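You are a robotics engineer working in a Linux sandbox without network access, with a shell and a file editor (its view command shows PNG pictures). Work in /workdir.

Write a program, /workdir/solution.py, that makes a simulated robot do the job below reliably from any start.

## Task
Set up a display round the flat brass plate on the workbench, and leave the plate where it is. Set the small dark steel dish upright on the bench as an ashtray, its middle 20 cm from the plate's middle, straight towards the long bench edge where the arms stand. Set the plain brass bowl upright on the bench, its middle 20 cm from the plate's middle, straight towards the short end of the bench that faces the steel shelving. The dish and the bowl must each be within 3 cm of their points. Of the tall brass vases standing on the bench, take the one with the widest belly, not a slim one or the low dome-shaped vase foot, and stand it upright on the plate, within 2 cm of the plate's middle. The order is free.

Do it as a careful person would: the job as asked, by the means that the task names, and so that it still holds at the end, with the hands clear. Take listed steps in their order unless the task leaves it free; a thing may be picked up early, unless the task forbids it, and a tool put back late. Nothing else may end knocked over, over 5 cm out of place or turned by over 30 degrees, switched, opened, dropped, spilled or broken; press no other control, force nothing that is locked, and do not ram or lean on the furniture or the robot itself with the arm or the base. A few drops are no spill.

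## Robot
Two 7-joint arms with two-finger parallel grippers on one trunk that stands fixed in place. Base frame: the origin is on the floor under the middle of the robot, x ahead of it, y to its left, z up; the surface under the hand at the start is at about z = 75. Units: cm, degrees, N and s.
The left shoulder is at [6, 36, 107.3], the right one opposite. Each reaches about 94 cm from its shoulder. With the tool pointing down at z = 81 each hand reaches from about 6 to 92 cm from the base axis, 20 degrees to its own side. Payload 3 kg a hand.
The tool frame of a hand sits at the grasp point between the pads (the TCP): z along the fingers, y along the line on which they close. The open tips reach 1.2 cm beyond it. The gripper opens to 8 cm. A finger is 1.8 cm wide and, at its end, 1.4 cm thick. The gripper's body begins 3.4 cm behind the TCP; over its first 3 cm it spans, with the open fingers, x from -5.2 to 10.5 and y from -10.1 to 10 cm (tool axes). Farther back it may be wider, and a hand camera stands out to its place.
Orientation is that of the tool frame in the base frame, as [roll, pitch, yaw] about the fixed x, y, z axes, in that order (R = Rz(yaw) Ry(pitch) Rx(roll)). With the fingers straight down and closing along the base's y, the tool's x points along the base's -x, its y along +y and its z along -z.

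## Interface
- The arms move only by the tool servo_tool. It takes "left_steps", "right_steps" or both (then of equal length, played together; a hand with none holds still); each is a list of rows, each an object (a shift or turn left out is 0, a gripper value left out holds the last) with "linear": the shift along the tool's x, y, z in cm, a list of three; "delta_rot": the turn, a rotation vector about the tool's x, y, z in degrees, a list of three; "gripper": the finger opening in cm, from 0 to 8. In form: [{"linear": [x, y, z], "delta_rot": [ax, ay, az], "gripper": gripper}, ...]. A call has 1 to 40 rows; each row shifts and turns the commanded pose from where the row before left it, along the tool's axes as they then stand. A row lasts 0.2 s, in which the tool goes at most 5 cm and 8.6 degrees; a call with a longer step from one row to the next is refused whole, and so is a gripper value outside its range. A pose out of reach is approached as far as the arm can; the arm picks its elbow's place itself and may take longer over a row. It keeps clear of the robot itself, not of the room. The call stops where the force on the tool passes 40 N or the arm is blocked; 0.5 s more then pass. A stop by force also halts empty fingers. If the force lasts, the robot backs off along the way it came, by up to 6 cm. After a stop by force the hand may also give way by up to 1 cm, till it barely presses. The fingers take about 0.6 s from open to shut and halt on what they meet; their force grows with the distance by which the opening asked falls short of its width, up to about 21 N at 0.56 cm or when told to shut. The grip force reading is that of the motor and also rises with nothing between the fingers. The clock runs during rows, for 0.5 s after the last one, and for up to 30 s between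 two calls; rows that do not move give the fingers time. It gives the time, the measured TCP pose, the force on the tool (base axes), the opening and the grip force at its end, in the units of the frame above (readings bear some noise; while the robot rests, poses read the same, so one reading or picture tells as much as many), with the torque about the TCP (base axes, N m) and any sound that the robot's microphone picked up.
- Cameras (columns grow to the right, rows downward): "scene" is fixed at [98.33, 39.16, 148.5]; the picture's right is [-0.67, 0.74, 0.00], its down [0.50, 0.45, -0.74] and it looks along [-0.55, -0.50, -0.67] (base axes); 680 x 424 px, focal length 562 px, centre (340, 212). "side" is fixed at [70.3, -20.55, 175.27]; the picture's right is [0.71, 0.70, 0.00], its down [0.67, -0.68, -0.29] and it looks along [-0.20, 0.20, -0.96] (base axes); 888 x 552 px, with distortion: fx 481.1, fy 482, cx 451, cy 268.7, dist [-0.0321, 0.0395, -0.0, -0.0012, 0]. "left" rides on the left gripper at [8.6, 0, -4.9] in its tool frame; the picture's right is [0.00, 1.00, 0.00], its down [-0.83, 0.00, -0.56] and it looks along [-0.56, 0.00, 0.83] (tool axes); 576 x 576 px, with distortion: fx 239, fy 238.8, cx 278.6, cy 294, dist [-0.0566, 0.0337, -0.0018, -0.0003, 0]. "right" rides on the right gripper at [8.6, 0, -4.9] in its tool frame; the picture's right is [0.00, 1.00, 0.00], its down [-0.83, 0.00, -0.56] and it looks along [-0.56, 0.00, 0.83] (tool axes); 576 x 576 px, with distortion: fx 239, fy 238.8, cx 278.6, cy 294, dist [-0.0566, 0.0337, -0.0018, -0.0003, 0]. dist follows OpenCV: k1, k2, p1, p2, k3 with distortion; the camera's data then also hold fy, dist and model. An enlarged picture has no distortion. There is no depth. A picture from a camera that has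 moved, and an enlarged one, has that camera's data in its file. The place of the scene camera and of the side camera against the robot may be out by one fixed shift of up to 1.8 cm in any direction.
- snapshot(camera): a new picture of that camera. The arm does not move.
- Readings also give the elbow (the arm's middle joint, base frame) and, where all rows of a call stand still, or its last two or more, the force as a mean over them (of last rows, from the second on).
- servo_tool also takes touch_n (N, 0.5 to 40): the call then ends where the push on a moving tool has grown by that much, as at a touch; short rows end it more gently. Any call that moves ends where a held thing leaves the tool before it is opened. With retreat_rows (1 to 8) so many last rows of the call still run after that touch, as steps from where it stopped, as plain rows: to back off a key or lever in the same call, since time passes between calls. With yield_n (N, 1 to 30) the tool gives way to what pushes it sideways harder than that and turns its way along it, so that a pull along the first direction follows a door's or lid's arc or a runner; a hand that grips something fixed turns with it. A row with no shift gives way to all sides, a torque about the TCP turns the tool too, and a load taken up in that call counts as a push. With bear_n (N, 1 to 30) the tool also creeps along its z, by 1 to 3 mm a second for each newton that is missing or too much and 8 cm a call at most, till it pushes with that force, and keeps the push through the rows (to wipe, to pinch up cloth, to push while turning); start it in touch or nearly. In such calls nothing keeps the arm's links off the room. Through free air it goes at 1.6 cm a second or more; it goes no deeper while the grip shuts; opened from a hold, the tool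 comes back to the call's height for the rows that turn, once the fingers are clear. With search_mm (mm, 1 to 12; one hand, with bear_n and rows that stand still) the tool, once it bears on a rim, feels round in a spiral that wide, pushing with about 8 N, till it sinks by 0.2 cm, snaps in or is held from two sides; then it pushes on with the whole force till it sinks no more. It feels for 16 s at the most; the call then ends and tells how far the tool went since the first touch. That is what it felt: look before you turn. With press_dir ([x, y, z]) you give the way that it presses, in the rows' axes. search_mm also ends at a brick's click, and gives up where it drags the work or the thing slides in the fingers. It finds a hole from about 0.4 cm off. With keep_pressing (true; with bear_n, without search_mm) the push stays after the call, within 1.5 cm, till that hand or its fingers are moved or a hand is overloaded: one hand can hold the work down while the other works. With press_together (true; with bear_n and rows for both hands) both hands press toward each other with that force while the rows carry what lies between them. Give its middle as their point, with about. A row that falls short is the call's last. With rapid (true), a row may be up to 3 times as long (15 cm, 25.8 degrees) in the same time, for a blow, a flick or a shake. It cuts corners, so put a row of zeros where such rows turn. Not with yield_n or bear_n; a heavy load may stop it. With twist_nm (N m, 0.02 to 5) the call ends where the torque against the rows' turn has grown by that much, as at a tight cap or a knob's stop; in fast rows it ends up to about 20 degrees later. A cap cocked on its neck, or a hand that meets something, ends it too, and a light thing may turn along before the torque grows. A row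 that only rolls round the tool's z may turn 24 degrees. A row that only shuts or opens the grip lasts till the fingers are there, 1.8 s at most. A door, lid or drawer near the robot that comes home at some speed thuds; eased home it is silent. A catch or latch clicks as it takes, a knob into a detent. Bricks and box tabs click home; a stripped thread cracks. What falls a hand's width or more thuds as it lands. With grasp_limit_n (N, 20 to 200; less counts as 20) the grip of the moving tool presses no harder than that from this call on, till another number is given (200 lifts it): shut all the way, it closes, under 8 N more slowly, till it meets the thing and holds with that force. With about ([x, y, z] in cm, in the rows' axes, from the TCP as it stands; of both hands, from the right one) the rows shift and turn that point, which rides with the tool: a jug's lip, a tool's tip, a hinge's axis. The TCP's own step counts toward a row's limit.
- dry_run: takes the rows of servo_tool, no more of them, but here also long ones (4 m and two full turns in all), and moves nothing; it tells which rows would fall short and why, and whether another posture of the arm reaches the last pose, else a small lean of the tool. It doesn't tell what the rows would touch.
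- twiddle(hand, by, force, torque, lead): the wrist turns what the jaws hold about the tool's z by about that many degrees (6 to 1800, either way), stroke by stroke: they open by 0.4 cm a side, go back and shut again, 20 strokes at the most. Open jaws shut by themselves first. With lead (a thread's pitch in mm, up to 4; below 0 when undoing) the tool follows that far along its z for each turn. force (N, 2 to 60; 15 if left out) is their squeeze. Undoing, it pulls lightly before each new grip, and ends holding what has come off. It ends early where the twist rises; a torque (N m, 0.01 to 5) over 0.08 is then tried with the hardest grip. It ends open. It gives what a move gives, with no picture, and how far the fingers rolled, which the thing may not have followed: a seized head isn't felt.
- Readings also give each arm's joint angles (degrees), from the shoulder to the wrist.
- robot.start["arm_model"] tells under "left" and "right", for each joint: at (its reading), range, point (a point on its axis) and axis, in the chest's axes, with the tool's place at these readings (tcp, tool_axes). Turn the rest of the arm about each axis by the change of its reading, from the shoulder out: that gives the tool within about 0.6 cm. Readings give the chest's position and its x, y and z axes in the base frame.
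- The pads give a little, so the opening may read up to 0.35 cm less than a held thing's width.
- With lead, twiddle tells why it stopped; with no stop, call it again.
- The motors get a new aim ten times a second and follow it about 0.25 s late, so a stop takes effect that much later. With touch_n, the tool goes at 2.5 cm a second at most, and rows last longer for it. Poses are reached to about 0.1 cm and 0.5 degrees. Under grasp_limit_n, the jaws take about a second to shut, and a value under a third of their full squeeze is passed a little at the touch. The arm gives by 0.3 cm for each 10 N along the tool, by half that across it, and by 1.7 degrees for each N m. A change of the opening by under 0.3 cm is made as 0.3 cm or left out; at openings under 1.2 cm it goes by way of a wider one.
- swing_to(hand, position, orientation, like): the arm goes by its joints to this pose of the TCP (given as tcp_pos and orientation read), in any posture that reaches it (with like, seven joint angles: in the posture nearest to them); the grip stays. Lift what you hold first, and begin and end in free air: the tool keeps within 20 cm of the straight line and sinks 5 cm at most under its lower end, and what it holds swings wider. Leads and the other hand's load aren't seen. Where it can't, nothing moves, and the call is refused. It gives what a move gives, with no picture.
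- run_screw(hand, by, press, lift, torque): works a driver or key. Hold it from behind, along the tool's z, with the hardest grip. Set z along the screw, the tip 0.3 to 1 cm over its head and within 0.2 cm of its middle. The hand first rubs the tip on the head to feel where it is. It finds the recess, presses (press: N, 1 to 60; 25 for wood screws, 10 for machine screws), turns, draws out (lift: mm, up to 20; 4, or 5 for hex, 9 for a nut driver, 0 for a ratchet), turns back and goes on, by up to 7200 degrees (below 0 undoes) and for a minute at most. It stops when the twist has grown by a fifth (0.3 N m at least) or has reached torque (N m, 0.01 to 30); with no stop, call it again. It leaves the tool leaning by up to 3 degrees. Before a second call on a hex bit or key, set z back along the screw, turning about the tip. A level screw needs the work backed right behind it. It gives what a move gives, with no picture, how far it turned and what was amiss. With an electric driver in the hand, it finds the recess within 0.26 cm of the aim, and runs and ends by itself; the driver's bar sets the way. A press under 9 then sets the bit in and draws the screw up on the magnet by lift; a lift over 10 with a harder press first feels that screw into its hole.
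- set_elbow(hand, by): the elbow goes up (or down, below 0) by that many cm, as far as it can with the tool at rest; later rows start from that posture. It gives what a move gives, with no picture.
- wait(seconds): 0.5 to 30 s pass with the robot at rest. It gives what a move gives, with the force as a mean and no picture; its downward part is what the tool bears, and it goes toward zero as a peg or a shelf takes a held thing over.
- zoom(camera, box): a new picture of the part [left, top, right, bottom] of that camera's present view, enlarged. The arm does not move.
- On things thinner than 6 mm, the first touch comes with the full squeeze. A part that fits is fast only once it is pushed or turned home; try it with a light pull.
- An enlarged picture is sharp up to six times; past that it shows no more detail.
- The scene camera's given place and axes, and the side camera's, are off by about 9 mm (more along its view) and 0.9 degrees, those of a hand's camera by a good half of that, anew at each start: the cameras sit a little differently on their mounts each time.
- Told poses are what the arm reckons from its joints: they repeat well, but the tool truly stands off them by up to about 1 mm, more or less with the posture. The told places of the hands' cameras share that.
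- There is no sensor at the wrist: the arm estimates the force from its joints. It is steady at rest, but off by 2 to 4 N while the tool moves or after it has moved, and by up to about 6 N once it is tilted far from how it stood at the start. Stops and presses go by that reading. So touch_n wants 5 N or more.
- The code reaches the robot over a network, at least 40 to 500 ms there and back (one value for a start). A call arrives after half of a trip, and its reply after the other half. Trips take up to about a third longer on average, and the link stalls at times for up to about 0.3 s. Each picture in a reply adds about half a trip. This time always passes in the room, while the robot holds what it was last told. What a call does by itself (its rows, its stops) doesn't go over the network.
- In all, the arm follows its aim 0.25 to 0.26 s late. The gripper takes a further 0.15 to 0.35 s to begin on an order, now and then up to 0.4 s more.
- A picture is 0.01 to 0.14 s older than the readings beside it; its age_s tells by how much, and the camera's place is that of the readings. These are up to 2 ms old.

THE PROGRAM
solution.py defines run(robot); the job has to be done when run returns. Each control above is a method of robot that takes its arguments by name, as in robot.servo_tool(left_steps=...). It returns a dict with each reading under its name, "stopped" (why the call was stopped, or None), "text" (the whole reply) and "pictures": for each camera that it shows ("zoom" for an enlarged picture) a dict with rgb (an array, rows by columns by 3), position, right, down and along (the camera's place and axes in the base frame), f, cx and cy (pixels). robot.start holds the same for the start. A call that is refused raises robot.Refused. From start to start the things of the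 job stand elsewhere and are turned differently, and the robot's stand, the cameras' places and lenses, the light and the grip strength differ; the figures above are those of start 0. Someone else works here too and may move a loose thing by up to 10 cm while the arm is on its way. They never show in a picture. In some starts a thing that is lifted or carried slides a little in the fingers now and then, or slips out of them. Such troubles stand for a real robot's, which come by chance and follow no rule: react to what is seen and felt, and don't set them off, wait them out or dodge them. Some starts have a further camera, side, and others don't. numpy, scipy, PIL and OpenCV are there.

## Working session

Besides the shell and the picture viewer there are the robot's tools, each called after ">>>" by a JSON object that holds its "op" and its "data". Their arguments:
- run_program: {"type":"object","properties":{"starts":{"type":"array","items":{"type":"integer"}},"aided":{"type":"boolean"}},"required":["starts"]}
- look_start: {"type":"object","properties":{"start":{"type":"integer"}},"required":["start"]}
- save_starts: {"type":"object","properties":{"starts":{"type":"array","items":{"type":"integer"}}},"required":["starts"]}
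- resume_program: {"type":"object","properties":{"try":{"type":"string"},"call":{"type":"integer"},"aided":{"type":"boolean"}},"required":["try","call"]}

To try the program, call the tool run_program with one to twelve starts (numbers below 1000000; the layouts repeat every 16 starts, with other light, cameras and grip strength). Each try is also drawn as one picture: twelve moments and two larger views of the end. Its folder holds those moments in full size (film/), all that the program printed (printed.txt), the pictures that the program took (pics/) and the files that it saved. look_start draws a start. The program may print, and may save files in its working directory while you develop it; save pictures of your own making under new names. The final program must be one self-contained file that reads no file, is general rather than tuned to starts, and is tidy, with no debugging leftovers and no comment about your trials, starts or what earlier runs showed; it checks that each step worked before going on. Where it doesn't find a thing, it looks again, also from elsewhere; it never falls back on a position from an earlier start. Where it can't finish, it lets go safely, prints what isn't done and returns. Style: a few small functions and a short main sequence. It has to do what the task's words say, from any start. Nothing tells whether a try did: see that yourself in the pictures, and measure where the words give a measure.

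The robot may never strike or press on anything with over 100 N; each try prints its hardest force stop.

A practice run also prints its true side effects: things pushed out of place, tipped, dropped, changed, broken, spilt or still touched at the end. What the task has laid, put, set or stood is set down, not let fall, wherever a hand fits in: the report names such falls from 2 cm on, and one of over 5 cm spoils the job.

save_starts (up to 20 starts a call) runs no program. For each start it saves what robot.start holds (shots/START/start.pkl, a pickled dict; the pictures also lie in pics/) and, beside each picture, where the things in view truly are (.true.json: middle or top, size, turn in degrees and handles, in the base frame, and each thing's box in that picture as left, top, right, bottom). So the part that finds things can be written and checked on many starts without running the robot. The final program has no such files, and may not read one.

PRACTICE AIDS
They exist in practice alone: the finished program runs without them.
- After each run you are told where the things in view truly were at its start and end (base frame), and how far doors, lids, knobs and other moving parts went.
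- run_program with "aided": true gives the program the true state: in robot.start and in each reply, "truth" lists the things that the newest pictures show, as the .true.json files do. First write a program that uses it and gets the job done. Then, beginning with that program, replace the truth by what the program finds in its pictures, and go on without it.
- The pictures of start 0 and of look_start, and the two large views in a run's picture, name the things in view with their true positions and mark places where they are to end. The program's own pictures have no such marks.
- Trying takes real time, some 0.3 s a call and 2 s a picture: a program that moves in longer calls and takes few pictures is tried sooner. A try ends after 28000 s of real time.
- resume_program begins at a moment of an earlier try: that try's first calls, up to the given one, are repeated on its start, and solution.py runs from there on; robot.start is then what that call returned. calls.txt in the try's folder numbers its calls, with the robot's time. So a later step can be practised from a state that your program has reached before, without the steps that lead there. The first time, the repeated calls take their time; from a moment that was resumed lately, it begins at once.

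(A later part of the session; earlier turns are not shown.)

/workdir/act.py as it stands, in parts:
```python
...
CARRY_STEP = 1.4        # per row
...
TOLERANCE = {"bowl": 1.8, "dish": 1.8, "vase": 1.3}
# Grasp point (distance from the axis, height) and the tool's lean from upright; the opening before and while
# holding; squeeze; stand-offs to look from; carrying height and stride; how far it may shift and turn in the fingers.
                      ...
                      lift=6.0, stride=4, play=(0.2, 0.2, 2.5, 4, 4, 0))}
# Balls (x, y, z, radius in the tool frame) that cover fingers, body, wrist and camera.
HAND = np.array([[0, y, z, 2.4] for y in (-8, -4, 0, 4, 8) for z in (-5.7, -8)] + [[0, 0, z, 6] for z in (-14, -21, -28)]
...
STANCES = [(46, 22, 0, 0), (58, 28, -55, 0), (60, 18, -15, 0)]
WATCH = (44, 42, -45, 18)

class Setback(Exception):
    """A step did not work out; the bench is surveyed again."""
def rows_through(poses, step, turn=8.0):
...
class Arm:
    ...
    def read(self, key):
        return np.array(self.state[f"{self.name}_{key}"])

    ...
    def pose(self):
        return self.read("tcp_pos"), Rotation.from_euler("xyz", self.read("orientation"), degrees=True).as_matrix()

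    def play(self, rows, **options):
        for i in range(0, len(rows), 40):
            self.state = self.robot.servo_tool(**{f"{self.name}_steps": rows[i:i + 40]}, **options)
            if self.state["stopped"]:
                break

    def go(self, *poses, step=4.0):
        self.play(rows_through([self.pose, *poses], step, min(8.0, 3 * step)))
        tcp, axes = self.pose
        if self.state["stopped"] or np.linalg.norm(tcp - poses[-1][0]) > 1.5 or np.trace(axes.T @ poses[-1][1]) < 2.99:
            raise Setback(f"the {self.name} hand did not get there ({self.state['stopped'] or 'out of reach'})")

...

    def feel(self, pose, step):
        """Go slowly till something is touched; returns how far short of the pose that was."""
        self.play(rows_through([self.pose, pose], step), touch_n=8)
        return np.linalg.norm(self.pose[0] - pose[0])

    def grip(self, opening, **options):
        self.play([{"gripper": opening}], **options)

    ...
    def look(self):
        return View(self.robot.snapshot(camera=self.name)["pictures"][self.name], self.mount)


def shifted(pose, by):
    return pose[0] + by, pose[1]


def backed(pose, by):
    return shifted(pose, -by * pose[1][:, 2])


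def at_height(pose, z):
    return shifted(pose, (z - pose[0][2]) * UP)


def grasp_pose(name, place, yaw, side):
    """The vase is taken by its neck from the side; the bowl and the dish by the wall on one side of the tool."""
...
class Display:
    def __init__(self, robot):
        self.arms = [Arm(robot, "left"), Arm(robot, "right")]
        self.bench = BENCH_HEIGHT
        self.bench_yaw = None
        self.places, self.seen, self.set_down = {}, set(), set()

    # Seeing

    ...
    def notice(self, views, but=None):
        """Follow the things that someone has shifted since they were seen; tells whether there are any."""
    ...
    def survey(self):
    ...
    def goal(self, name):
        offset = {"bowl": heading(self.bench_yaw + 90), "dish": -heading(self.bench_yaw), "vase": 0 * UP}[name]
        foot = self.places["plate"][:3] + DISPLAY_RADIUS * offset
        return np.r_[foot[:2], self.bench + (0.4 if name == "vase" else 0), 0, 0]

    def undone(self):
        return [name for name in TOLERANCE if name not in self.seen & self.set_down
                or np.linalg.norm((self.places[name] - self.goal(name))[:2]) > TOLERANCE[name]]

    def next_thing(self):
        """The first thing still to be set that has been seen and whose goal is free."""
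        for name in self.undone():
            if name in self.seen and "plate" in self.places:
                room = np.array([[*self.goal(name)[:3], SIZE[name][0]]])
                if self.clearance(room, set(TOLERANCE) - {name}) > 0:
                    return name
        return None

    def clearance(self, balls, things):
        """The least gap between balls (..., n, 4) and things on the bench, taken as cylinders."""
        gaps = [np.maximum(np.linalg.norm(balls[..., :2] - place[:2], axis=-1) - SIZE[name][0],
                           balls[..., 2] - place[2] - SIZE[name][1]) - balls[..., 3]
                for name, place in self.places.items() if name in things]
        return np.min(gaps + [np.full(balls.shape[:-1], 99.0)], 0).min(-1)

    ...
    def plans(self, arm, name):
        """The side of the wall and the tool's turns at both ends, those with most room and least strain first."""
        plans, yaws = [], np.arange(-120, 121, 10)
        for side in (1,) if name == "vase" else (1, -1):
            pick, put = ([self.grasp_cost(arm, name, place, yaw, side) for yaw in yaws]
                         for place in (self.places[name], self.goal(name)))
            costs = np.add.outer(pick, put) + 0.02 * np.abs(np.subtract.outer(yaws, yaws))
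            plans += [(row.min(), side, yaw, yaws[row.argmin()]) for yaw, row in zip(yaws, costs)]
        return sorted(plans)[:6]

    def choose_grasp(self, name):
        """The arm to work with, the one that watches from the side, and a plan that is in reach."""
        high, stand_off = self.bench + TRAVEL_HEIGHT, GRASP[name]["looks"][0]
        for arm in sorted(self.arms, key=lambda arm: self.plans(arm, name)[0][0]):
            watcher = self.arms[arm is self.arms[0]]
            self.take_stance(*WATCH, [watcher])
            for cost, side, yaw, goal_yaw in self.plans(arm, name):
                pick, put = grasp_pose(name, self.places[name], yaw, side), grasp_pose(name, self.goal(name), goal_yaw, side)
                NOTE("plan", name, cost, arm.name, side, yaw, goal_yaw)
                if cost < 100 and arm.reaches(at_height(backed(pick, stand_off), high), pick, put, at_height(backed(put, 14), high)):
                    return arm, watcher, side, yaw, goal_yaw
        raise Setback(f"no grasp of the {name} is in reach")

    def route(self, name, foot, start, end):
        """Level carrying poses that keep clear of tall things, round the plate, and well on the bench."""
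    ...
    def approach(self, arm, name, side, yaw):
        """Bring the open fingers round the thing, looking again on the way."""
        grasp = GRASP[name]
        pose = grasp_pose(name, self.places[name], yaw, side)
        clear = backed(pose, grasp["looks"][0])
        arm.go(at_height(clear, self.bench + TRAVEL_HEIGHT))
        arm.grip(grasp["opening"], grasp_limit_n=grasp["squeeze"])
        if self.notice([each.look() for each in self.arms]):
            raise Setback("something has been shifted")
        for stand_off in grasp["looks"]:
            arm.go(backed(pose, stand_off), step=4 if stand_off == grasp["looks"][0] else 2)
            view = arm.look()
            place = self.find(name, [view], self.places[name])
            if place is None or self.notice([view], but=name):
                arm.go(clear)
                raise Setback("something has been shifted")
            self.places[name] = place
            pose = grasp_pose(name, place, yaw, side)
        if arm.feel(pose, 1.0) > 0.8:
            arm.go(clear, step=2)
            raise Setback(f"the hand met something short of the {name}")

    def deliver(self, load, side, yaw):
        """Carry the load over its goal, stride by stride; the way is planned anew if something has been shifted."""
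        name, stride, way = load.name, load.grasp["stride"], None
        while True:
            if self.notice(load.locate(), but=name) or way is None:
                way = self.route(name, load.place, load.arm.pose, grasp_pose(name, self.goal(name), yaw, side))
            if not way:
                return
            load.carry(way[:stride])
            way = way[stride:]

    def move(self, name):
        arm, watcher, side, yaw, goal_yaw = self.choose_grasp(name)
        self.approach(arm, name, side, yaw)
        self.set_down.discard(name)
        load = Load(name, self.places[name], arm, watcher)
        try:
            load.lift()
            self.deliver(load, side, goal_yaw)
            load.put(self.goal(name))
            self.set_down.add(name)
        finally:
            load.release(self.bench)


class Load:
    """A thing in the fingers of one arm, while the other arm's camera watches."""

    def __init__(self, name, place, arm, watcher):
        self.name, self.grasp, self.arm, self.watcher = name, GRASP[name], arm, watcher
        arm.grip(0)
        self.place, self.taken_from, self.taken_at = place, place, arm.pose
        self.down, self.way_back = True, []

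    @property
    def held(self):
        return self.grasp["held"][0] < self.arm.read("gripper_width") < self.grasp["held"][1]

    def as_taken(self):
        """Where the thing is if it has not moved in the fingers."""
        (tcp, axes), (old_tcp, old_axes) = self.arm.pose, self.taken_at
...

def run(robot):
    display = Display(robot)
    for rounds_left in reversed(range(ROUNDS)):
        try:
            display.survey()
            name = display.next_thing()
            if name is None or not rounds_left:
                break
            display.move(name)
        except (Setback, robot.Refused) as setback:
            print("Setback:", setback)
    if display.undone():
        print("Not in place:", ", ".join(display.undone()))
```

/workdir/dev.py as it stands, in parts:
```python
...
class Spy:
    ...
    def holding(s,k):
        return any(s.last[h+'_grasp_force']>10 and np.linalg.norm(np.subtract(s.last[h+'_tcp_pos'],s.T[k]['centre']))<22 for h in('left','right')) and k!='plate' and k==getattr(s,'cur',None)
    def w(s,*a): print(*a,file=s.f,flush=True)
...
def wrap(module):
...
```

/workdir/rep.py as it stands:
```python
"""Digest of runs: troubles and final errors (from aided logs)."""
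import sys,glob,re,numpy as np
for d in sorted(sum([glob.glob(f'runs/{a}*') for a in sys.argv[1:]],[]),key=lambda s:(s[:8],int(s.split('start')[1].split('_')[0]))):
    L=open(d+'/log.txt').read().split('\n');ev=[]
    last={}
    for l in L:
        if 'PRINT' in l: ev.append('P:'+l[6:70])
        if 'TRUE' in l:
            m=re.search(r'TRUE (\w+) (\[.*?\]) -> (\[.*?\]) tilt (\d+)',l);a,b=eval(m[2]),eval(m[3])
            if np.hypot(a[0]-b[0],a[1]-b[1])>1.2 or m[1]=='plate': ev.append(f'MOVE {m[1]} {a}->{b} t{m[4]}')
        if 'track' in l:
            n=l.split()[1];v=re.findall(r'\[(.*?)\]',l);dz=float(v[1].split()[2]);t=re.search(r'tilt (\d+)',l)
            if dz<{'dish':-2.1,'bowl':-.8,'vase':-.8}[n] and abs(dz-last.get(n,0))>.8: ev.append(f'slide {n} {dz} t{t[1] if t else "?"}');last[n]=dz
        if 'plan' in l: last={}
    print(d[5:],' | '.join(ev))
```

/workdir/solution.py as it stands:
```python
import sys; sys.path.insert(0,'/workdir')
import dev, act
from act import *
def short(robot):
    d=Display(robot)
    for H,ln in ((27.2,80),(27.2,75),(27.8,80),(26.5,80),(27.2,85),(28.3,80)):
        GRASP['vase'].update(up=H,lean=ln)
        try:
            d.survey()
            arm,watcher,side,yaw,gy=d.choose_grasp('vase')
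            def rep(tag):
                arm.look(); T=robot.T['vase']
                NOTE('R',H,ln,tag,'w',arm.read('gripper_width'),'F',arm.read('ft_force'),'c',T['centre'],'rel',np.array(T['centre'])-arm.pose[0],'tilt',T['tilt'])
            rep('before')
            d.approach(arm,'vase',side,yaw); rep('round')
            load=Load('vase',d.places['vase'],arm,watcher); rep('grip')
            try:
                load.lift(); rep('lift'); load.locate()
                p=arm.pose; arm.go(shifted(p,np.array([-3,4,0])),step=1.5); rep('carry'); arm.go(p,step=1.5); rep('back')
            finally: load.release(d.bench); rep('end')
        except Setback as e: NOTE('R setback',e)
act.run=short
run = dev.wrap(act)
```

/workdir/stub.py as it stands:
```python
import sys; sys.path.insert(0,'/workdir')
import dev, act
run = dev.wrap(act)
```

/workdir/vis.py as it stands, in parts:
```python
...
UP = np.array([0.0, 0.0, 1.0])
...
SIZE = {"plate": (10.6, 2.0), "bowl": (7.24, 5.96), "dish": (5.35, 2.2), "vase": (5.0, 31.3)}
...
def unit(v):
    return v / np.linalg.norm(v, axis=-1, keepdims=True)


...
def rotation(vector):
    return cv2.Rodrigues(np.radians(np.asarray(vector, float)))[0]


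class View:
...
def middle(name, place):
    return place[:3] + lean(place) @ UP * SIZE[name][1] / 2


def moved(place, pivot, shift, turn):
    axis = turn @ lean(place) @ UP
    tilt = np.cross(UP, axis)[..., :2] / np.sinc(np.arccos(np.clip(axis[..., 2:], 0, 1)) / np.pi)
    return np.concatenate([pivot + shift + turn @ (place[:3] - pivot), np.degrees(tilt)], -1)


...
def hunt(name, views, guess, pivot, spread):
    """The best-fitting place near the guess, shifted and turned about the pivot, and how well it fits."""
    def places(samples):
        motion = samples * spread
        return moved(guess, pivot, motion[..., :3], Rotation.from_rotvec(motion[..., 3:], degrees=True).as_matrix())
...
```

```bash
cd /workdir && cp act.py act_v3.py && python3 - <<'E'
s=open('act.py').read()
def rep(a,b):
    global s
    assert s.count(a)==1,(s.count(a),a)
    s=s.replace(a,b)
rep('WATCH = (44, 42, -45, 18)','WATCH = (44, 46, -47, 18)')
a=s.index('# Grasp point (distance');b=s.index('# Balls (x, y')
s=s[:a]+'''# out, up, lean: the grasp point from the thing's axis and foot, and the tool's lean from upright.
# opening, held, squeeze: the fingers before and while holding. looks: stand-offs to look from on the way in.
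# lift, clear, stride: the foot's carrying height, the least it may sink to, and the rows between two looks.
# play, trust: how far it may shift and turn in the fingers, and the least fit with which that is believed.
GRASP = {"bowl": dict(out=6.4, up=4.6, lean=17.5, opening=4, held=(0.12, 1.8), squeeze=30, looks=(12, 5),
                      lift=4.7, clear=4.0, stride=9, play=(0.2, 0.2, 0.8, 6, 6, 8), trust=0.48),
         "dish": dict(out=5.0, up=2.15, lean=20.0, opening=3, held=(0.12, 1.8), squeeze=30, looks=(12, 5),
                      lift=4.0, clear=3.0, stride=9, play=(0.2, 0.2, 0.4, 12, 12, 8), trust=0.48),
         "vase": dict(out=0.1, up=21.5, lean=75.0, opening=8, held=(2.3, 6.5), squeeze=200, looks=(22, 13, 6),
                      lift=6.0, clear=3.3, stride=4, play=(0.2, 0.2, 2.5, 5, 5, 0), trust=0.3)}
'''+s[b:]
rep('''    def feel(self, pose, step):
        """Go slowly till something is touched; returns how far short of the pose that was."""
        self.play(rows_through([self.pose, pose], step), touch_n=8)
        return np.linalg.norm(self.pose[0] - pose[0])
''','''    def feel(self, *poses, step, force=8):
        """Go slowly till something is felt; returns how far short of the last pose that was."""
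        self.play(rows_through([self.pose, *poses], step), touch_n=force)
        return np.linalg.norm(self.pose[0] - poses[-1][0])
''')
rep('''        self.places, self.seen, self.set_down = {}, set(), set()
''','''        self.places, self.seen, self.set_down = {}, set(), set()
        self.tried, self.fresh_grips = Counter(), 3
''')
rep('''        for name in self.undone():
            if name in self.seen and "plate" in self.places:
                room = np.array([[*self.goal(name)[:3], SIZE[name][0]]])
                if self.clearance(room, set(TOLERANCE) - {name}) > 0:
                    return name
        return None
''','''        for name in self.undone():
            if name in self.seen and "plate" in self.places and self.has_room(name, self.goal(name), TOLERANCE):
                return name
        return None

    def has_room(self, name, place, things):
        return self.clearance(np.array([[*place[:2], self.bench, SIZE[name][0]]]), set(things) - {name}) > 0
''')
rep('''            plans += [(row.min(), side, yaw, yaws[row.argmin()]) for yaw, row in zip(yaws, costs)]''',
'''            plans += [(row.min() + 2 * self.tried[name, arm, side, yaw], side, yaw, yaws[row.argmin()])
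                      for yaw, row in zip(yaws, costs)]''')
rep('''those with most room and least strain first."""''','''untried ones with room and little strain first."""''')
rep('''                    return arm, watcher, side, yaw, goal_yaw''','''                    self.tried[name, arm, side, yaw] += 1
                    return arm, watcher, side, yaw, goal_yaw''')
rep('arm.feel(pose, 1.0)','arm.feel(pose, step=1.0)')
a=s.index('    def deliver(self');b=s.index('def run(robot)')
s=s[:a]+'''    def deliver(self, load, side, yaw):
        """Carry the load towards its goal, looking after each stride; returns where to set it down."""
        name, stride, way, on_way = load.name, load.grasp["stride"], [], False
        for _ in range(25):
            if self.notice(load.locate(), but=name) or not on_way:
                way = self.route(name, load.place, load.arm.pose, grasp_pose(name, self.goal(name), yaw, side))
            if not way:
                return self.goal(name)
            if self.has_room(name, load.place, SIZE):
                load.way_back = []
                if load.needs_fresh_grip() and self.fresh_grips:
                    print(f"The {name} has slid down in the fingers and is taken anew.")
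                    self.fresh_grips -= 1
                    return np.r_[load.place[:2], self.bench, 0, 0]
            on_way, way = load.carry(way[:stride]), way[stride:]
        raise Setback(f"the {name} could not be brought to its goal")

    def move(self, name):
        arm, watcher, side, yaw, goal_yaw = self.choose_grasp(name)
        self.approach(arm, name, side, yaw)
        self.set_down.discard(name)
        load = (TallLoad if name == "vase" else Load)(name, self.places[name], arm, watcher)
        try:
            load.lift()
            load.put(self.deliver(load, side, goal_yaw))
            self.set_down.add(name)
        finally:
            load.release(self.bench)


class Load:
    """A thing in the fingers of one arm, while the other arm's camera watches."""

    def __init__(self, name, place, arm, watcher):
        self.name, self.grasp, self.arm, self.watcher = name, GRASP[name], arm, watcher
        arm.grip(0)
        self.taken = self.last_seen = place, arm.pose
        self.unloaded = arm.read("ft_force")
        self.down, self.way_back = True, []

    @property
    def held(self):
        return self.grasp["held"][0] < self.arm.read("gripper_width") < self.grasp["held"][1]

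    @property
    def place(self):
        return self.riding(*self.last_seen)

    def riding(self, place, pose):
        """Where a thing is now that was at this place with the hand in this pose, if it has not slid since."""
        tcp, axes = self.arm.pose
        return moved(place, pose[0], tcp - pose[0], axes @ pose[1].T)

    def foot_height(self):
        return self.place[2] - self.taken[0][2]

    def needs_fresh_grip(self):
        return False

    def locate(self):
        """See how the thing hangs in the fingers; returns the views."""
        if not self.held:
            raise Setback(f"the {self.name} has left the fingers")
        views = [self.arm.look(), self.watcher.look()]
        fits = [hunt(self.name, views, guess, self.arm.pose[0], self.grasp["play"])
                for guess in (self.riding(*self.taken), self.place)]
        place, fit = max(fits, key=lambda item: item[1])
        NOTE("track", self.name, place, fit, place - self.riding(*self.taken), self.riding(*self.taken))
        if fit > self.grasp["trust"]:
            self.last_seen = place, self.arm.pose
        return views

    def lift(self):
        if not self.held:
            raise Setback(f"the fingers missed the {self.name}")
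        self.down = False
        self.arm.go(shifted(self.arm.pose, self.grasp["lift"] * UP), step=0.7)

    def carry(self, way):
        """Go from pose to pose, higher if the thing has slid down; tells whether the hand got to the end."""
        ceiling = self.taken[1][0][2] + self.grasp["lift"] + self.grasp["clear"]
        rise = min(self.grasp["clear"] - self.foot_height(), ceiling - self.arm.pose[0][2])
        if rise > 0.3:
            self.arm.go(shifted(self.arm.pose, rise * UP), step=0.7)
        self.way_back.insert(0, self.arm.pose)
        return self.follow([at_height(pose, self.arm.pose[0][2]) for pose in way])

    def follow(self, way):
        self.arm.go(*way, step=1.1 * CARRY_STEP)
        return True

    def lower(self, surface):
        """Sink till two touches agree, or till the thing must be down."""
        floor = shifted(self.arm.pose, (surface - 0.5 - self.riding(*self.taken)[2]) * UP)
        left = self.arm.feel(floor, step=0.4)
        while left > 0.8 and left - (left := self.arm.feel(floor, step=0.2)) > 0.5:
            pass
        NOTE("short", left)
        self.down = True

    def put(self, goal):
        self.way_back = []
        self.arm.go(shifted(self.arm.pose, (goal[:3] - middle(self.name, self.place)) * [1, 1, 0]), step=0.7)
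        self.lower(goal[2])
        self.locate()

    def release(self, surface):
        """Let go and draw back. A thing that is still on its way is first set down where it last had room."""
        if self.held and not self.down:
            way = [at_height(pose, self.arm.pose[0][2]) for pose in self.way_back]
            self.arm.play(rows_through([self.arm.pose, *way], CARRY_STEP, 4))
            self.lower(surface)
        self.arm.grip(self.grasp["opening"])
        self.arm.go(backed(self.arm.pose, 14), step=2)


class TallLoad(Load):
    """The vase: it can slide far down between the fingers, its weight can be felt, and it may topple."""

    def foot_height(self):
        borne = self.unloaded[2] - self.arm.read("ft_force")[2] > 3.5
        return super().foot_height() if borne else 0

    def needs_fresh_grip(self):
        return super().foot_height() < self.grasp["clear"]

    def follow(self, way):
        return self.arm.feel(*way, step=1.1 * CARRY_STEP, force=7) < 0.7

    def put(self, goal):
        """It has to stand straight on its goal before it is let go."""
        for _ in range(4):
            (tcp, axes), tilt = self.arm.pose, self.place[3:]
            if np.hypot(*tilt) > 2.5:
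                self.arm.go((tcp, rotation([*(2 * unit(tilt) - tilt), 0]) @ axes), step=0.7)
            super().put(goal)
            if np.hypot(*self.place[3:]) < 5 and np.linalg.norm((self.place - goal)[:2]) < 1.5:
                return
            self.down = False
            self.arm.go(shifted(self.arm.pose, 2.5 * UP), step=0.7)
            self.locate()
        raise Setback(f"the {self.name} would not stand straight")


'''+s[b:]
open('act.py','w').write(s)
v=open('vis.py').read()
if 'Counter' not in v: open('vis.py','w').write('from collections import Counter\n\n'+v)
E
cp stub.py solution.py; python3 -c "import act"
```

```text
(no output)
```

>>> {"op": "run_program", "data": {"starts": [918273,577215,18,24,30,14], "aided": true}}

```text
start 918273: the program ran to its end; ended at 179 s after 145 calls; force stops 0; side effects: none; picture: runs/017_start918273/film.png
truly, at the start (base frame, cm): dark steel dish middle [41.1, -4.8, 76.1], turned 162.0 degrees; workbench left end top [52.0, -7.0, 75.0], turned -90.0 degrees; plain brass bowl middle [46.9, -27.4, 78.0], turned -171.0 degrees; wide brass vase middle [80.8, -27.3, 90.6], turned 2.0 degrees; plain brass plate middle [64.4, 1.2, 76.0], turned -90.0 degrees; red-banded punch middle [46.1, -42.7, 81.9], turned 45.0 degrees; blue-banded punch middle [46.5, -47.1, 81.9], turned 88.0 degrees; green-banded punch middle [46.5, -51.3, 81.9], turned 143.0 degrees; wooden punch block middle [46.5, -49.0, 77.7], turned -90.0 degrees; wooden-handled scriber middle [54.6, -51.8, 75.6], turned -87.0 degrees
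truly, at the end (base frame, cm): dark steel dish middle [44.3, 0.7, 76.1], turned 155.0 degrees; workbench left end top [52.0, -7.0, 75.0], turned -90.0 degrees; plain brass bowl middle [64.2, 21.1, 78.0], turned -165.0 degrees; wide brass vase middle [64.3, 1.4, 91.0], turned 23.0 degrees; plain brass plate middle [64.4, 1.2, 76.0], turned -90.0 degrees; red-banded punch middle [46.1, -42.7, 81.9], turned 45.0 degrees

start 577215: the program ran to its end; ended at 167 s after 136 calls; force stops 0; side effects: none; picture: runs/017_start577215/film.png
truly, at the start (base frame, cm): dark steel dish middle [40.9, 12.5, 76.1], turned 8.0 degrees; workbench left end top [47.0, 3.0, 75.0], turned -90.0 degrees; plain brass bowl middle [39.1, -17.9, 78.0], turned -79.0 degrees; wide brass vase middle [70.1, -16.9, 90.6], turned -73.0 degrees; plain brass plate middle [60.3, 2.5, 76.0], turned -90.0 degrees; red-banded punch middle [41.1, -32.7, 81.9], turned 45.0 degrees; blue-banded punch middle [41.5, -37.1, 81.9], turned 88.0 degrees; green-banded punch middle [41.5, -41.3, 81.9], turned 143.0 degrees; wooden-handled scriber middle [49.6, -41.8, 75.6], turned -87.0 degrees; wooden punch block middle [41.5, -39.0, 77.7], turned -90.0 degrees; large brass vase foot middle [77.4, -42.8, 84.8], turned -70.0 degrees; brown felt dauber middle [59.0, -55.0, 77.1], turned -90.0 degrees
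truly, at the end (base frame, cm): dark steel dish middle [40.3, 2.9, 76.1], turned -10.0 degrees; workbench left end top [47.0, 3.0, 75.0], turned -90.0 degrees; plain brass bowl middle [60.2, 22.5, 78.0], turned -72.0 degrees; wide brass vase middle [60.0, 3.0, 91.0], turned -53.0 degrees; plain brass plate middle [60.3, 2.5, 76.0], turned -90.0 degrees; red-banded punch middle [41.1, -32.7, 81.9], turned 45.0 degrees; blue-banded punch middle [41.5, -37.1, 81.9], turned 88.0 degrees; green-banded punch middle [41.5, -41.3, 81.9], turned 143.0 degrees

start 18: the program ran to its end; ended at 193 s after 145 calls; force stops 0; side effects: none; picture: runs/017_start18/film.png
truly, at the start (base frame, cm): dark steel dish middle [41.0, -13.0, 76.1], turned -90.0 degrees; workbench left end top [52.0, -2.0, 75.0], turned -90.0 degrees; plain brass bowl middle [52.0, -24.0, 78.0], turned -90.0 degrees; wide brass vase middle [72.1, -15.5, 90.6], turned -15.0 degrees; plain brass plate middle [63.0, 7.0, 76.0], turned -90.0 degrees; red-banded punch middle [46.1, -37.7, 81.9], turned 45.0 degrees; blue-banded punch middle [46.5, -42.1, 81.9], turned 88.0 degrees; green-banded punch middle [46.5, -46.3, 81.9], turned 143.0 degrees; wooden-handled scriber middle [54.6, -46.8, 75.6], turned -87.0 degrees; large brass vase foot middle [82.4, -47.8, 84.8], turned -70.0 degrees; wooden punch block middle [46.5, -44.0, 77.7], turned -90.0 degrees
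truly, at the end (base frame, cm): dark steel dish middle [42.6, 6.1, 76.1], turned -81.0 degrees; workbench left end top [52.0, -2.0, 75.0], turned -90.0 degrees; plain brass bowl middle [62.8, 26.7, 78.0], turned -98.0 degrees; wide brass vase middle [63.0, 7.0, 91.0], turned 6.0 degrees; plain brass plate middle [63.0, 7.0, 76.0], turned -90.0 degrees; red-banded punch middle [46.1, -37.7, 81.9], turned 45.0 degrees; blue-banded punch middle [46.5, -42.1, 81.9], turned 88.0 degrees; green-banded punch middle [46.5, -46.3, 81.9], turned 143.0 degrees

start 24: the program ran to its end; ended at 198 s after 152 calls; force stops 0; side effects: none; picture: runs/017_start24/film.png
truly, at the start (base frame, cm): dark steel dish middle [37.7, -27.8, 76.1], turned 3.0 degrees; workbench left end top [52.0, -7.0, 75.0], turned -90.0 degrees; plain brass bowl middle [56.0, -30.7, 78.0], turned -83.0 degrees; wide brass vase middle [73.8, -24.5, 90.6], turned -33.0 degrees; plain brass plate middle [59.9, 1.8, 76.0], turned -90.0 degrees; red-banded punch middle [46.1, -42.7, 81.9], turned 45.0 degrees; blue-banded punch middle [46.5, -47.1, 81.9], turned 88.0 degrees; green-banded punch middle [46.5, -51.3, 81.9], turned 143.0 degrees; wooden punch block middle [46.5, -49.0, 77.7], turned -90.0 degrees; wooden-handled scriber middle [54.6, -51.8, 75.6], turned -87.0 degrees; brown felt dauber middle [64.0, -65.0, 77.1], turned -90.0 degrees
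truly, at the end (base frame, cm): dark steel dish middle [39.9, 1.3, 76.1], turned 2.0 degrees; workbench left end top [52.0, -7.0, 75.0], turned -90.0 degrees; plain brass bowl middle [59.6, 21.7, 78.0], turned -108.0 degrees; wide brass vase middle [59.9, 2.1, 91.0], turned -2.0 degrees; plain brass plate middle [59.9, 1.8, 76.0], turned -90.0 degrees; red-banded punch middle [46.1, -42.7, 81.9], turned 45.0 degrees

start 30: the program ran to its end; ended at 176 s after 139 calls; force stops 0; side effects: none; picture: runs/017_start30/film.png
truly, at the start (base frame, cm): dark steel dish middle [38.1, -5.8, 76.1], turned -172.0 degrees; workbench left end top [52.0, -7.0, 75.0], turned -90.0 degrees; plain brass bowl middle [52.0, -29.0, 78.0], turned -90.0 degrees; wide brass vase middle [78.7, -29.5, 90.6], turned -146.0 degrees; plain brass plate middle [65.6, -10.0, 76.0], turned -90.0 degrees; red-banded punch middle [46.1, -42.7, 81.9], turned 45.0 degrees; blue-banded punch middle [46.5, -47.1, 81.9], turned 88.0 degrees; green-banded punch middle [46.5, -51.3, 81.9], turned 143.0 degrees; wooden punch block middle [46.5, -49.0, 77.7], turned -90.0 degrees; wooden-handled scriber middle [54.6, -51.8, 75.6], turned -87.0 degrees
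truly, at the end (base frame, cm): dark steel dish middle [45.7, -10.3, 76.1], turned -175.0 degrees; workbench left end top [52.0, -7.0, 75.0], turned -90.0 degrees; plain brass bowl middle [65.5, 10.0, 78.0], turned -98.0 degrees; wide brass vase middle [65.8, -10.0, 91.0], turned -136.0 degrees; plain brass plate middle [65.6, -10.0, 76.0], turned -90.0 degrees; red-banded punch middle [46.1, -42.7, 81.9], turned 45.0 degrees

start 14: the program ran to its end; ended at 196 s after 166 calls; force stops 0; side effects: none; picture: runs/017_start14/film.png
truly, at the start (base frame, cm): dark steel dish middle [38.1, -5.8, 76.1], turned -172.0 degrees; workbench left end top [52.0, -7.0, 75.0], turned -90.0 degrees; plain brass bowl middle [52.0, -29.0, 78.0], turned -90.0 degrees; wide brass vase middle [78.7, -29.5, 90.6], turned -146.0 degrees; plain brass plate middle [65.6, -10.0, 76.0], turned -90.0 degrees; red-banded punch middle [46.1, -42.7, 81.9], turned 45.0 degrees; blue-banded punch middle [46.5, -47.1, 81.9], turned 88.0 degrees; green-banded punch middle [46.5, -51.3, 81.9], turned 143.0 degrees; wooden punch block middle [46.5, -49.0, 77.7], turned -90.0 degrees; wooden-handled scriber middle [54.6, -51.8, 75.6], turned -87.0 degrees
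truly, at the end (base frame, cm): dark steel dish middle [45.9, -10.0, 76.1], turned 177.0 degrees; workbench left end top [52.0, -7.0, 75.0], turned -90.0 degrees; plain brass bowl middle [65.7, 9.9, 78.0], turned -108.0 degrees; wide brass vase middle [65.7, -9.8, 91.0], turned -136.0 degrees; plain brass plate middle [65.6, -10.0, 76.0], turned -90.0 degrees; red-banded punch middle [46.1, -42.7, 81.9], turned 45.0 degrees
Setback: the left hand did not get there (stopped in row 7 (left hand): the held thing left the tool; the commanded pose is now the measured one)
```

```bash
cd /workdir && python3 rep.py 017; awk '/plan vase/{f=1} f' runs/017_start918273/log.txt | grep -v -E "snap|miss|dry|find" | cut -c1-200 | sed -n 7,60p
```

```text
017_start14 P:Setback: the left hand did not get there (stopped in row 7 (left | MOVE dish [38.0, -5.5, 78.9]->[43.7, -8.0, 76.1] t0 | slide vase -1.96 t0
017_start18 slide dish -2.39 t1
017_start24 
017_start30 
017_start577215 
017_start918273 slide bowl -1.03 t2
109 132.5 servo right 6 [80.56, -27.51, 96.57] q [19, 37, -25, 101, 116, 62, -131] F [0.3, -0.1, -1.5] w 8.01 0.0 
110 133.9 servo right 1 [80.58, -27.52, 96.58] q [19, 37, -25, 101, 116, 62, -131] F [1.3, -0.8, -1.4] w 3.72 22.0 
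111 136.3 servo right 9 [80.62, -27.48, 102.56] q [20, 31, -26, 101, 111, 60, -126] F [0.7, 0.2, -10.3] w 3.72 22.2 
    track vase [ 80.67 -27.21  81.2    0.57   0.1 ] 0.4 [0.03 0.25 0.11 0.65 0.05] ERR [-0.1  -0.17  0.25] tilt 0
    via [[ 75.27 -17.66]
 [ 69.86  -8.13]] [np.float64(7.4), np.float64(9.8), np.float64(-7.0)]
114 140.4 servo right 4 [77.9, -22.7, 102.51] q [25, 28, -26, 106, 112, 59, -128] F [0.7, -0.4, -9.5] w 3.72 21.7 
    track vase [ 77.96 -22.41  81.24   0.55   0.12] 0.4 [ 0.13  0.39  0.21  0.94 -0.18] ERR [-0.11 -0.06  0.29] tilt 0
117 144.4 servo right 4 [75.23, -17.96, 102.53] q [27, 25, -24, 110, 112, 58, -131] F [0.2, -0.7, -9.4] w 3.72 22.2 
    track vase [ 75.25 -17.7   81.18   0.48   0.11] 0.42 [-0.05  0.18  0.13  0.42  0.2 ] ERR [-0.12 -0.13  0.23] tilt 0
120 148.2 servo right 4 [72.52, -13.23, 102.52] q [30, 22, -21, 112, 112, 56, -132] F [0.7, -0.9, -10.0] w 3.72 22.5 
    track vase [ 72.77 -12.86  81.36   0.47  -0.42] 0.47 [ 0.13  0.4   0.31  0.71 -0.18] ERR [-0.05 -0.09  0.4 ] tilt 0
123 152.1 servo right 4 [69.79, -8.33, 102.58] q [32, 20, -19, 114, 113, 54, -133] F [0.0, -0.5, -9.2] w 3.72 22.0 
    track vase [70.11 -8.31 81.26 -0.59 -0.95] 0.56 [ 0.52 -0.11  0.15 -0.81 -1.58] ERR [-0.05 -0.14  0.21] tilt 1
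126 155.9 servo right 4 [67.11, -3.7, 102.52] q [35, 19, -16, 116, 114, 53, -135] F [1.1, -1.4, -8.7] w 3.72 22.5 
    track vase [67.68 -3.82 81.29 -1.42 -1.77] 0.65 [ 0.52 -0.14  0.25 -1.3  -1.73] ERR [-0.01 -0.04  0.33] tilt 0
129 159.8 servo right 4 [64.37, 1.15, 102.53] q [38, 19, -14, 116, 114, 50, -135] F [1.6, 0.1, -9.5] w 3.72 21.8 
    track vase [64.78  0.73 81.38 -2.36 -1.44] 0.65 [ 0.45 -0.27  0.32 -1.79 -1.6 ] ERR [-0.11 -0.03  0.41] tilt 0
132 162.0 servo right 1 [64.33, 1.13, 102.43] q [38, 19, -14, 116, 115, 51, -135] F [1.6, -0.3, -9.8] w 3.72 22.5 
133 162.8 servo right 1 [64.42, 0.93, 102.54] q [38, 19, -14, 116, 115, 51, -135] F [1.7, -0.7, -9.5] w 3.72 22.2 
134 166.8 servo right 16 [64.37, 1.02, 96.95] q [38, 25, -15, 115, 120, 55, -141] F [0.5, -0.3, -7.8] w 3.69 22.5 STOP stopped in row 16 (right hand): the force on the tool changed by as much as was a
    short 0.53
    track vase [64.93  0.8  75.74 -1.8  -1.79] 0.67 [ 0.55 -0.41  0.26 -2.13 -1.82] ERR [-0.06 -0.01  0.27] tilt 0
137 169.6 servo right 1 [64.36, 1.0, 96.98] q [38, 25, -15, 115, 120, 55, -140] F [1.0, -0.5, -1.0] w 7.98 0.1 
138 171.8 servo right 8 [59.79, -11.71, 100.5] q [32, 9, -20, 133, 108, 62, -141] F [1.8, 0.3, -0.5] w 7.98 0.0 
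139 173.5 servo right 5 [59.84, -11.72, 119.08] q [32, -9, -18, 128, 91, 52, -116] F [0.3, -0.2, -0.9] w 7.98 0.0 
141 176.7 servo right 13 [46.01, -22.09, 121.04] q [0, -26, 15, 123, 6, 82, 13] F [-0.7, 0.3, -0.6] w 7.98 0.1 
143 178.8 servo left 7 [46.05, 22.08, 121.01] q [1, -26, 15, 123, 6, 82, 14] F [1.1, 2.3, -0.6] w 8.01 0.2 
    survey vase [ 0.18 -0.03] dish [ 0.02 -0.05] bowl [-0.02 -0.14] plate [ 0.   -0.05]
cpu 36.399578421
```

```bash
cd /workdir && cat > solution.py <<'E'
import sys; sys.path.insert(0,'/workdir')
import dev, act, numpy as np
from act import *
S=dict(n=0,k=0,mode='',fired=False)
def fault(s,name,kw):
    if name=='servo_tool' and kw.get('touch_n')==7:
        S['n']+=1
        if S['n']==S['k']:
            h='left_steps' if 'left_steps' in kw else 'right_steps'
            s.w('FAULT',S['mode'],'stride',S['k'])
            if S['mode']=='moving':
                kw[h][min(1,len(kw[h])-1)]['gripper']=4.4;S['fired']=h
            else:
                s.r.servo_tool(**{h:[{'gripper':4.4}]});s.r.servo_tool(**{h:[{'gripper':0}]})
    return kw
def after(s,name,kw,r):
    if S['fired']:
        h=S['fired'];S['fired']=False
        q=s.r.servo_tool(**{h:[{'gripper':0}]});q['stopped']=r['stopped'];s.last=q;return q
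dev.FAULT,dev.AFTER=fault,after
def short(robot):
    d=Display(robot);d.survey()
    i=int(round(d.places['plate'][0]*10+d.places['plate'][1]*3))
    import os
    st=int(robot.start['left_tcp_pos'][0]*100)
    n=len(os.listdir('/workdir/v/claims'));open(f'/workdir/v/claims/{os.getpid()}_{st}','w')
    S['mode']=['moving','still'][n%2];S['k']=[2,2,3,3,4,4,5,5][n%8]
    for _ in range(4):
        try:
            d.move('vase')
        except Setback as e: act.print('Setback',e)
        d.survey()
        if 'vase' not in d.undone(): break
act.run=short
run = dev.wrap(act)
E
rm -rf v/claims; mkdir -p v/claims
```

```text
(no output)
```

>>> {"op": "run_program", "data": {"starts": [1,3,6,8,12,0,17,19], "aided": true}}

```text
start 1: the program ran to its end; ended at 168 s after 100 calls; force stops 0; side effects: none; picture: runs/018_start1/film.png
truly, at the start (base frame, cm): dark steel dish middle [41.1, -4.8, 76.1], turned 162.0 degrees; workbench left end top [52.0, -7.0, 75.0], turned -90.0 degrees; plain brass bowl middle [46.9, -27.4, 78.0], turned -171.0 degrees; wide brass vase middle [80.8, -27.3, 90.6], turned 2.0 degrees; plain brass plate middle [64.4, 1.2, 76.0], turned -90.0 degrees; red-banded punch middle [46.1, -42.7, 81.9], turned 45.0 degrees; blue-banded punch middle [46.5, -47.1, 81.9], turned 88.0 degrees; green-banded punch middle [46.5, -51.3, 81.9], turned 143.0 degrees; wooden punch block middle [46.5, -49.0, 77.7], turned -90.0 degrees; wooden-handled scriber middle [54.6, -51.8, 75.6], turned -87.0 degrees
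truly, at the end (base frame, cm): dark steel dish middle [41.1, -4.8, 76.1], turned 162.0 degrees; workbench left end top [52.0, -7.0, 75.0], turned -90.0 degrees; plain brass bowl middle [46.9, -27.4, 78.0], turned -171.0 degrees; wide brass vase middle [64.5, 1.4, 91.0], turned 18.0 degrees; plain brass plate middle [64.4, 1.2, 76.0], turned -90.0 degrees; red-banded punch middle [46.1, -42.7, 81.9], turned 45.0 degrees
The vase has slid down in the fingers and is taken anew.

start 3: the program ran to its end; ended at 94 s after 66 calls; force stops 0; side effects: none; picture: runs/018_start3/film.png
truly, at the start (base frame, cm): dark steel dish middle [40.7, -15.7, 76.1], turned -2.0 degrees; workbench left end top [52.0, 3.0, 75.0], turned -90.0 degrees; plain brass bowl middle [57.7, -17.9, 78.0], turned -83.0 degrees; wide brass vase middle [74.0, -10.4, 90.6], turned -163.0 degrees; plain brass plate middle [62.6, 11.6, 76.0], turned -90.0 degrees; red-banded punch middle [46.1, -32.7, 81.9], turned 45.0 degrees; blue-banded punch middle [46.5, -37.1, 81.9], turned 88.0 degrees; green-banded punch middle [46.5, -41.3, 81.9], turned 143.0 degrees; wooden punch block middle [46.5, -39.0, 77.7], turned -90.0 degrees; wooden-handled scriber middle [54.6, -41.8, 75.6], turned -87.0 degrees
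truly, at the end (base frame, cm): dark steel dish middle [40.7, -15.7, 76.1], turned -2.0 degrees; workbench left end top [52.0, 3.0, 75.0], turned -90.0 degrees; plain brass bowl middle [57.7, -17.9, 78.0], turned -83.0 degrees; wide brass vase middle [62.6, 11.2, 91.0], turned -137.0 degrees; plain brass plate middle [62.6, 11.6, 76.0], turned -90.0 degrees; red-banded punch middle [46.1, -32.7, 81.9], turned 45.0 degrees; blue-banded punch middle [46.5, -37.1, 81.9], turned 88.0 degrees; green-banded punch middle [46.5, -41.3, 81.9], turned 143.0 degrees

start 6: the program ran to its end; ended at 94 s after 68 calls; force stops 0; side effects: none; picture: runs/018_start6/film.png
truly, at the start (base frame, cm): dark steel dish middle [43.8, 13.5, 76.1], turned 48.0 degrees; workbench left end top [57.0, 3.0, 75.0], turned -90.0 degrees; plain brass bowl middle [45.5, -8.6, 78.0], turned 90.0 degrees; wide brass vase middle [80.9, -17.0, 90.6], turned -161.0 degrees; plain brass plate middle [68.5, 9.9, 76.0], turned -90.0 degrees; red-banded punch middle [51.1, -32.7, 81.9], turned 45.0 degrees; blue-banded punch middle [51.5, -37.1, 81.9], turned 88.0 degrees; green-banded punch middle [51.5, -41.3, 81.9], turned 143.0 degrees; wooden punch block middle [51.5, -39.0, 77.7], turned -90.0 degrees; wooden-handled scriber middle [59.6, -41.8, 75.6], turned -87.0 degrees
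truly, at the end (base frame, cm): dark steel dish middle [43.8, 13.5, 76.1], turned 48.0 degrees; workbench left end top [57.0, 3.0, 75.0], turned -90.0 degrees; plain brass bowl middle [45.5, -8.6, 78.0], turned 90.0 degrees; wide brass vase middle [68.5, 9.5, 91.0], turned -139.0 degrees; plain brass plate middle [68.5, 9.9, 76.0], turned -90.0 degrees; red-banded punch middle [51.1, -32.7, 81.9], turned 45.0 degrees; blue-banded punch middle [51.5, -37.1, 81.9], turned 88.0 degrees; green-banded punch middle [51.5, -41.3, 81.9], turned 143.0 degrees

start 8: the program ran to its end; ended at 226 s after 154 calls; force stops 0; side effects: done tipped; picture: runs/018_start8/film.png
truly, at the start (base frame, cm): dark steel dish middle [37.7, -27.8, 76.1], turned 3.0 degrees; workbench left end top [52.0, -7.0, 75.0], turned -90.0 degrees; plain brass bowl middle [56.0, -30.7, 78.0], turned -83.0 degrees; wide brass vase middle [73.8, -24.5, 90.6], turned -33.0 degrees; plain brass plate middle [59.9, 1.8, 76.0], turned -90.0 degrees; red-banded punch middle [46.1, -42.7, 81.9], turned 45.0 degrees; blue-banded punch middle [46.5, -47.1, 81.9], turned 88.0 degrees; green-banded punch middle [46.5, -51.3, 81.9], turned 143.0 degrees; wooden punch block middle [46.5, -49.0, 77.7], turned -90.0 degrees; wooden-handled scriber middle [54.6, -51.8, 75.6], turned -87.0 degrees
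truly, at the end (base frame, cm): dark steel dish middle [37.7, -27.8, 76.1], turned 3.0 degrees; workbench left end top [52.0, -7.0, 75.0], turned -90.0 degrees; plain brass bowl middle [56.0, -30.7, 78.0], turned -83.0 degrees; wide brass vase middle [50.0, 20.3, 79.5], turned 32.0 degrees; plain brass plate middle [59.8, 1.9, 76.0], turned -90.0 degrees
Setback the vase has left the fingers
Setback something has been shifted
Setback something has been shifted
Setback something has been shifted

start 12: the program ran to its end; ended at 264 s after 191 calls; force stops 0; side effects: plate was pushed out of place; picture: runs/018_start12/film.png
truly, at the start (base frame, cm): dark steel dish middle [37.7, -19.7, 76.1], turned -175.0 degrees; workbench left end top [52.0, 3.0, 75.0], turned -90.0 degrees; plain brass bowl middle [52.0, -19.0, 78.0], turned -90.0 degrees; wide brass vase middle [80.2, -14.6, 90.6], turned -96.0 degrees; plain brass plate middle [62.1, 12.6, 76.0], turned -90.0 degrees; red-banded punch middle [46.1, -32.7, 81.9], turned 45.0 degrees; blue-banded punch middle [46.5, -37.1, 81.9], turned 88.0 degrees; green-banded punch middle [46.5, -41.3, 81.9], turned 143.0 degrees; wooden punch block middle [46.5, -39.0, 77.7], turned -90.0 degrees; wooden-handled scriber middle [54.6, -41.8, 75.6], turned -87.0 degrees
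truly, at the end (base frame, cm): dark steel dish middle [37.7, -19.7, 76.1], turned -175.0 degrees; workbench left end top [52.0, 3.0, 75.0], turned -90.0 degrees; plain brass bowl middle [52.0, -19.0, 78.0], turned -90.0 degrees; wide brass vase middle [53.4, 24.8, 91.0], turned -59.0 degrees; plain brass plate middle [53.2, 24.7, 76.0], turned -84.0 degrees; red-banded punch middle [46.1, -32.7, 81.9], turned 45.0 degrees; blue-banded punch middle [46.5, -37.1, 81.9], turned 88.0 degrees
Setback something has been shifted

start 0: the program ran to its end; ended at 93 s after 69 calls; force stops 0; side effects: none; picture: runs/018_start0/film.png
truly, at the start (base frame, cm): dark steel dish middle [37.3, -9.2, 76.1], turned -96.0 degrees; workbench left end top [47.0, -2.0, 75.0], turned -90.0 degrees; plain brass bowl middle [55.5, -20.1, 78.0], turned -99.0 degrees; wide brass vase middle [74.3, -16.8, 90.6], turned 146.0 degrees; plain brass plate middle [55.0, 6.2, 76.0], turned -90.0 degrees; red-banded punch middle [41.1, -37.7, 81.9], turned 45.0 degrees; blue-banded punch middle [41.5, -42.1, 81.9], turned 88.0 degrees; green-banded punch middle [41.5, -46.3, 81.9], turned 143.0 degrees; wooden-handled scriber middle [49.6, -46.8, 75.6], turned -87.0 degrees; wooden punch block middle [41.5, -44.0, 77.7], turned -90.0 degrees; large brass vase foot middle [77.4, -47.8, 84.8], turned -70.0 degrees
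truly, at the end (base frame, cm): dark steel dish middle [37.3, -9.2, 76.1], turned -96.0 degrees; workbench left end top [47.0, -2.0, 75.0], turned -90.0 degrees; plain brass bowl middle [55.5, -20.1, 78.0], turned -99.0 degrees; wide brass vase middle [55.1, 6.3, 91.0], turned 170.0 degrees; plain brass plate middle [55.0, 6.2, 76.0], turned -90.0 degrees; red-banded punch middle [41.1, -37.7, 81.9], turned 45.0 degrees; blue-banded punch middle [41.5, -42.1, 81.9], turned 88.0 degrees

start 17: the program ran to its end; ended at 201 s after 132 calls; force stops 0; side effects: none; picture: runs/018_start17/film.png
truly, at the start (base frame, cm): dark steel dish middle [41.1, -4.8, 76.1], turned 162.0 degrees; workbench left end top [52.0, -7.0, 75.0], turned -90.0 degrees; plain brass bowl middle [46.9, -27.4, 78.0], turned -171.0 degrees; wide brass vase middle [80.8, -27.3, 90.6], turned 2.0 degrees; plain brass plate middle [64.4, 1.2, 76.0], turned -90.0 degrees; red-banded punch middle [46.1, -42.7, 81.9], turned 45.0 degrees; blue-banded punch middle [46.5, -47.1, 81.9], turned 88.0 degrees; green-banded punch middle [46.5, -51.3, 81.9], turned 143.0 degrees
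truly, at the end (base frame, cm): dark steel dish middle [41.1, -4.8, 76.1], turned 162.0 degrees; workbench left end top [52.0, -7.0, 75.0], turned -90.0 degrees; plain brass bowl middle [46.9, -27.4, 78.0], turned -171.0 degrees; wide brass vase middle [64.4, 1.3, 91.0], turned 1.0 degrees; plain brass plate middle [64.4, 1.2, 76.0], turned -90.0 degrees; red-banded punch middle [46.1, -42.7, 81.9], turned 45.0 degrees
The vase has slid down in the fingers and is taken anew.
The vase has slid down in the fingers and is taken anew.

start 19: the program ran to its end; ended at 129 s after 96 calls; force stops 0; side effects: none; picture: runs/018_start19/film.png
truly, at the start (base frame, cm): dark steel dish middle [40.7, -15.7, 76.1], turned -2.0 degrees; workbench left end top [52.0, 3.0, 75.0], turned -90.0 degrees; plain brass bowl middle [57.7, -17.9, 78.0], turned -83.0 degrees; wide brass vase middle [74.0, -10.4, 90.6], turned -163.0 degrees; plain brass plate middle [62.6, 11.6, 76.0], turned -90.0 degrees; red-banded punch middle [46.1, -32.7, 81.9], turned 45.0 degrees; blue-banded punch middle [46.5, -37.1, 81.9], turned 88.0 degrees; green-banded punch middle [46.5, -41.3, 81.9], turned 143.0 degrees; wooden punch block middle [46.5, -39.0, 77.7], turned -90.0 degrees; wooden-handled scriber middle [54.6, -41.8, 75.6], turned -87.0 degrees; large brass vase foot middle [82.4, -42.8, 84.8], turned -70.0 degrees; brown felt dauber middle [64.0, -55.0, 77.1], turned -90.0 degrees
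truly, at the end (base frame, cm): dark steel dish middle [40.7, -15.7, 76.1], turned -2.0 degrees; workbench left end top [52.0, 3.0, 75.0], turned -90.0 degrees; plain brass bowl middle [57.7, -17.9, 78.0], turned -83.0 degrees; wide brass vase middle [62.6, 11.6, 91.0], turned -139.0 degrees; plain brass plate middle [62.6, 11.6, 76.0], turned -90.0 degrees; red-banded punch middle [46.1, -32.7, 81.9], turned 45.0 degrees; blue-banded punch middle [46.5, -37.1, 81.9], turned 88.0 degrees; green-banded punch middle [46.5, -41.3, 81.9], turned 143.0 degrees
The vase has slid down in the fingers and is taken anew.
```

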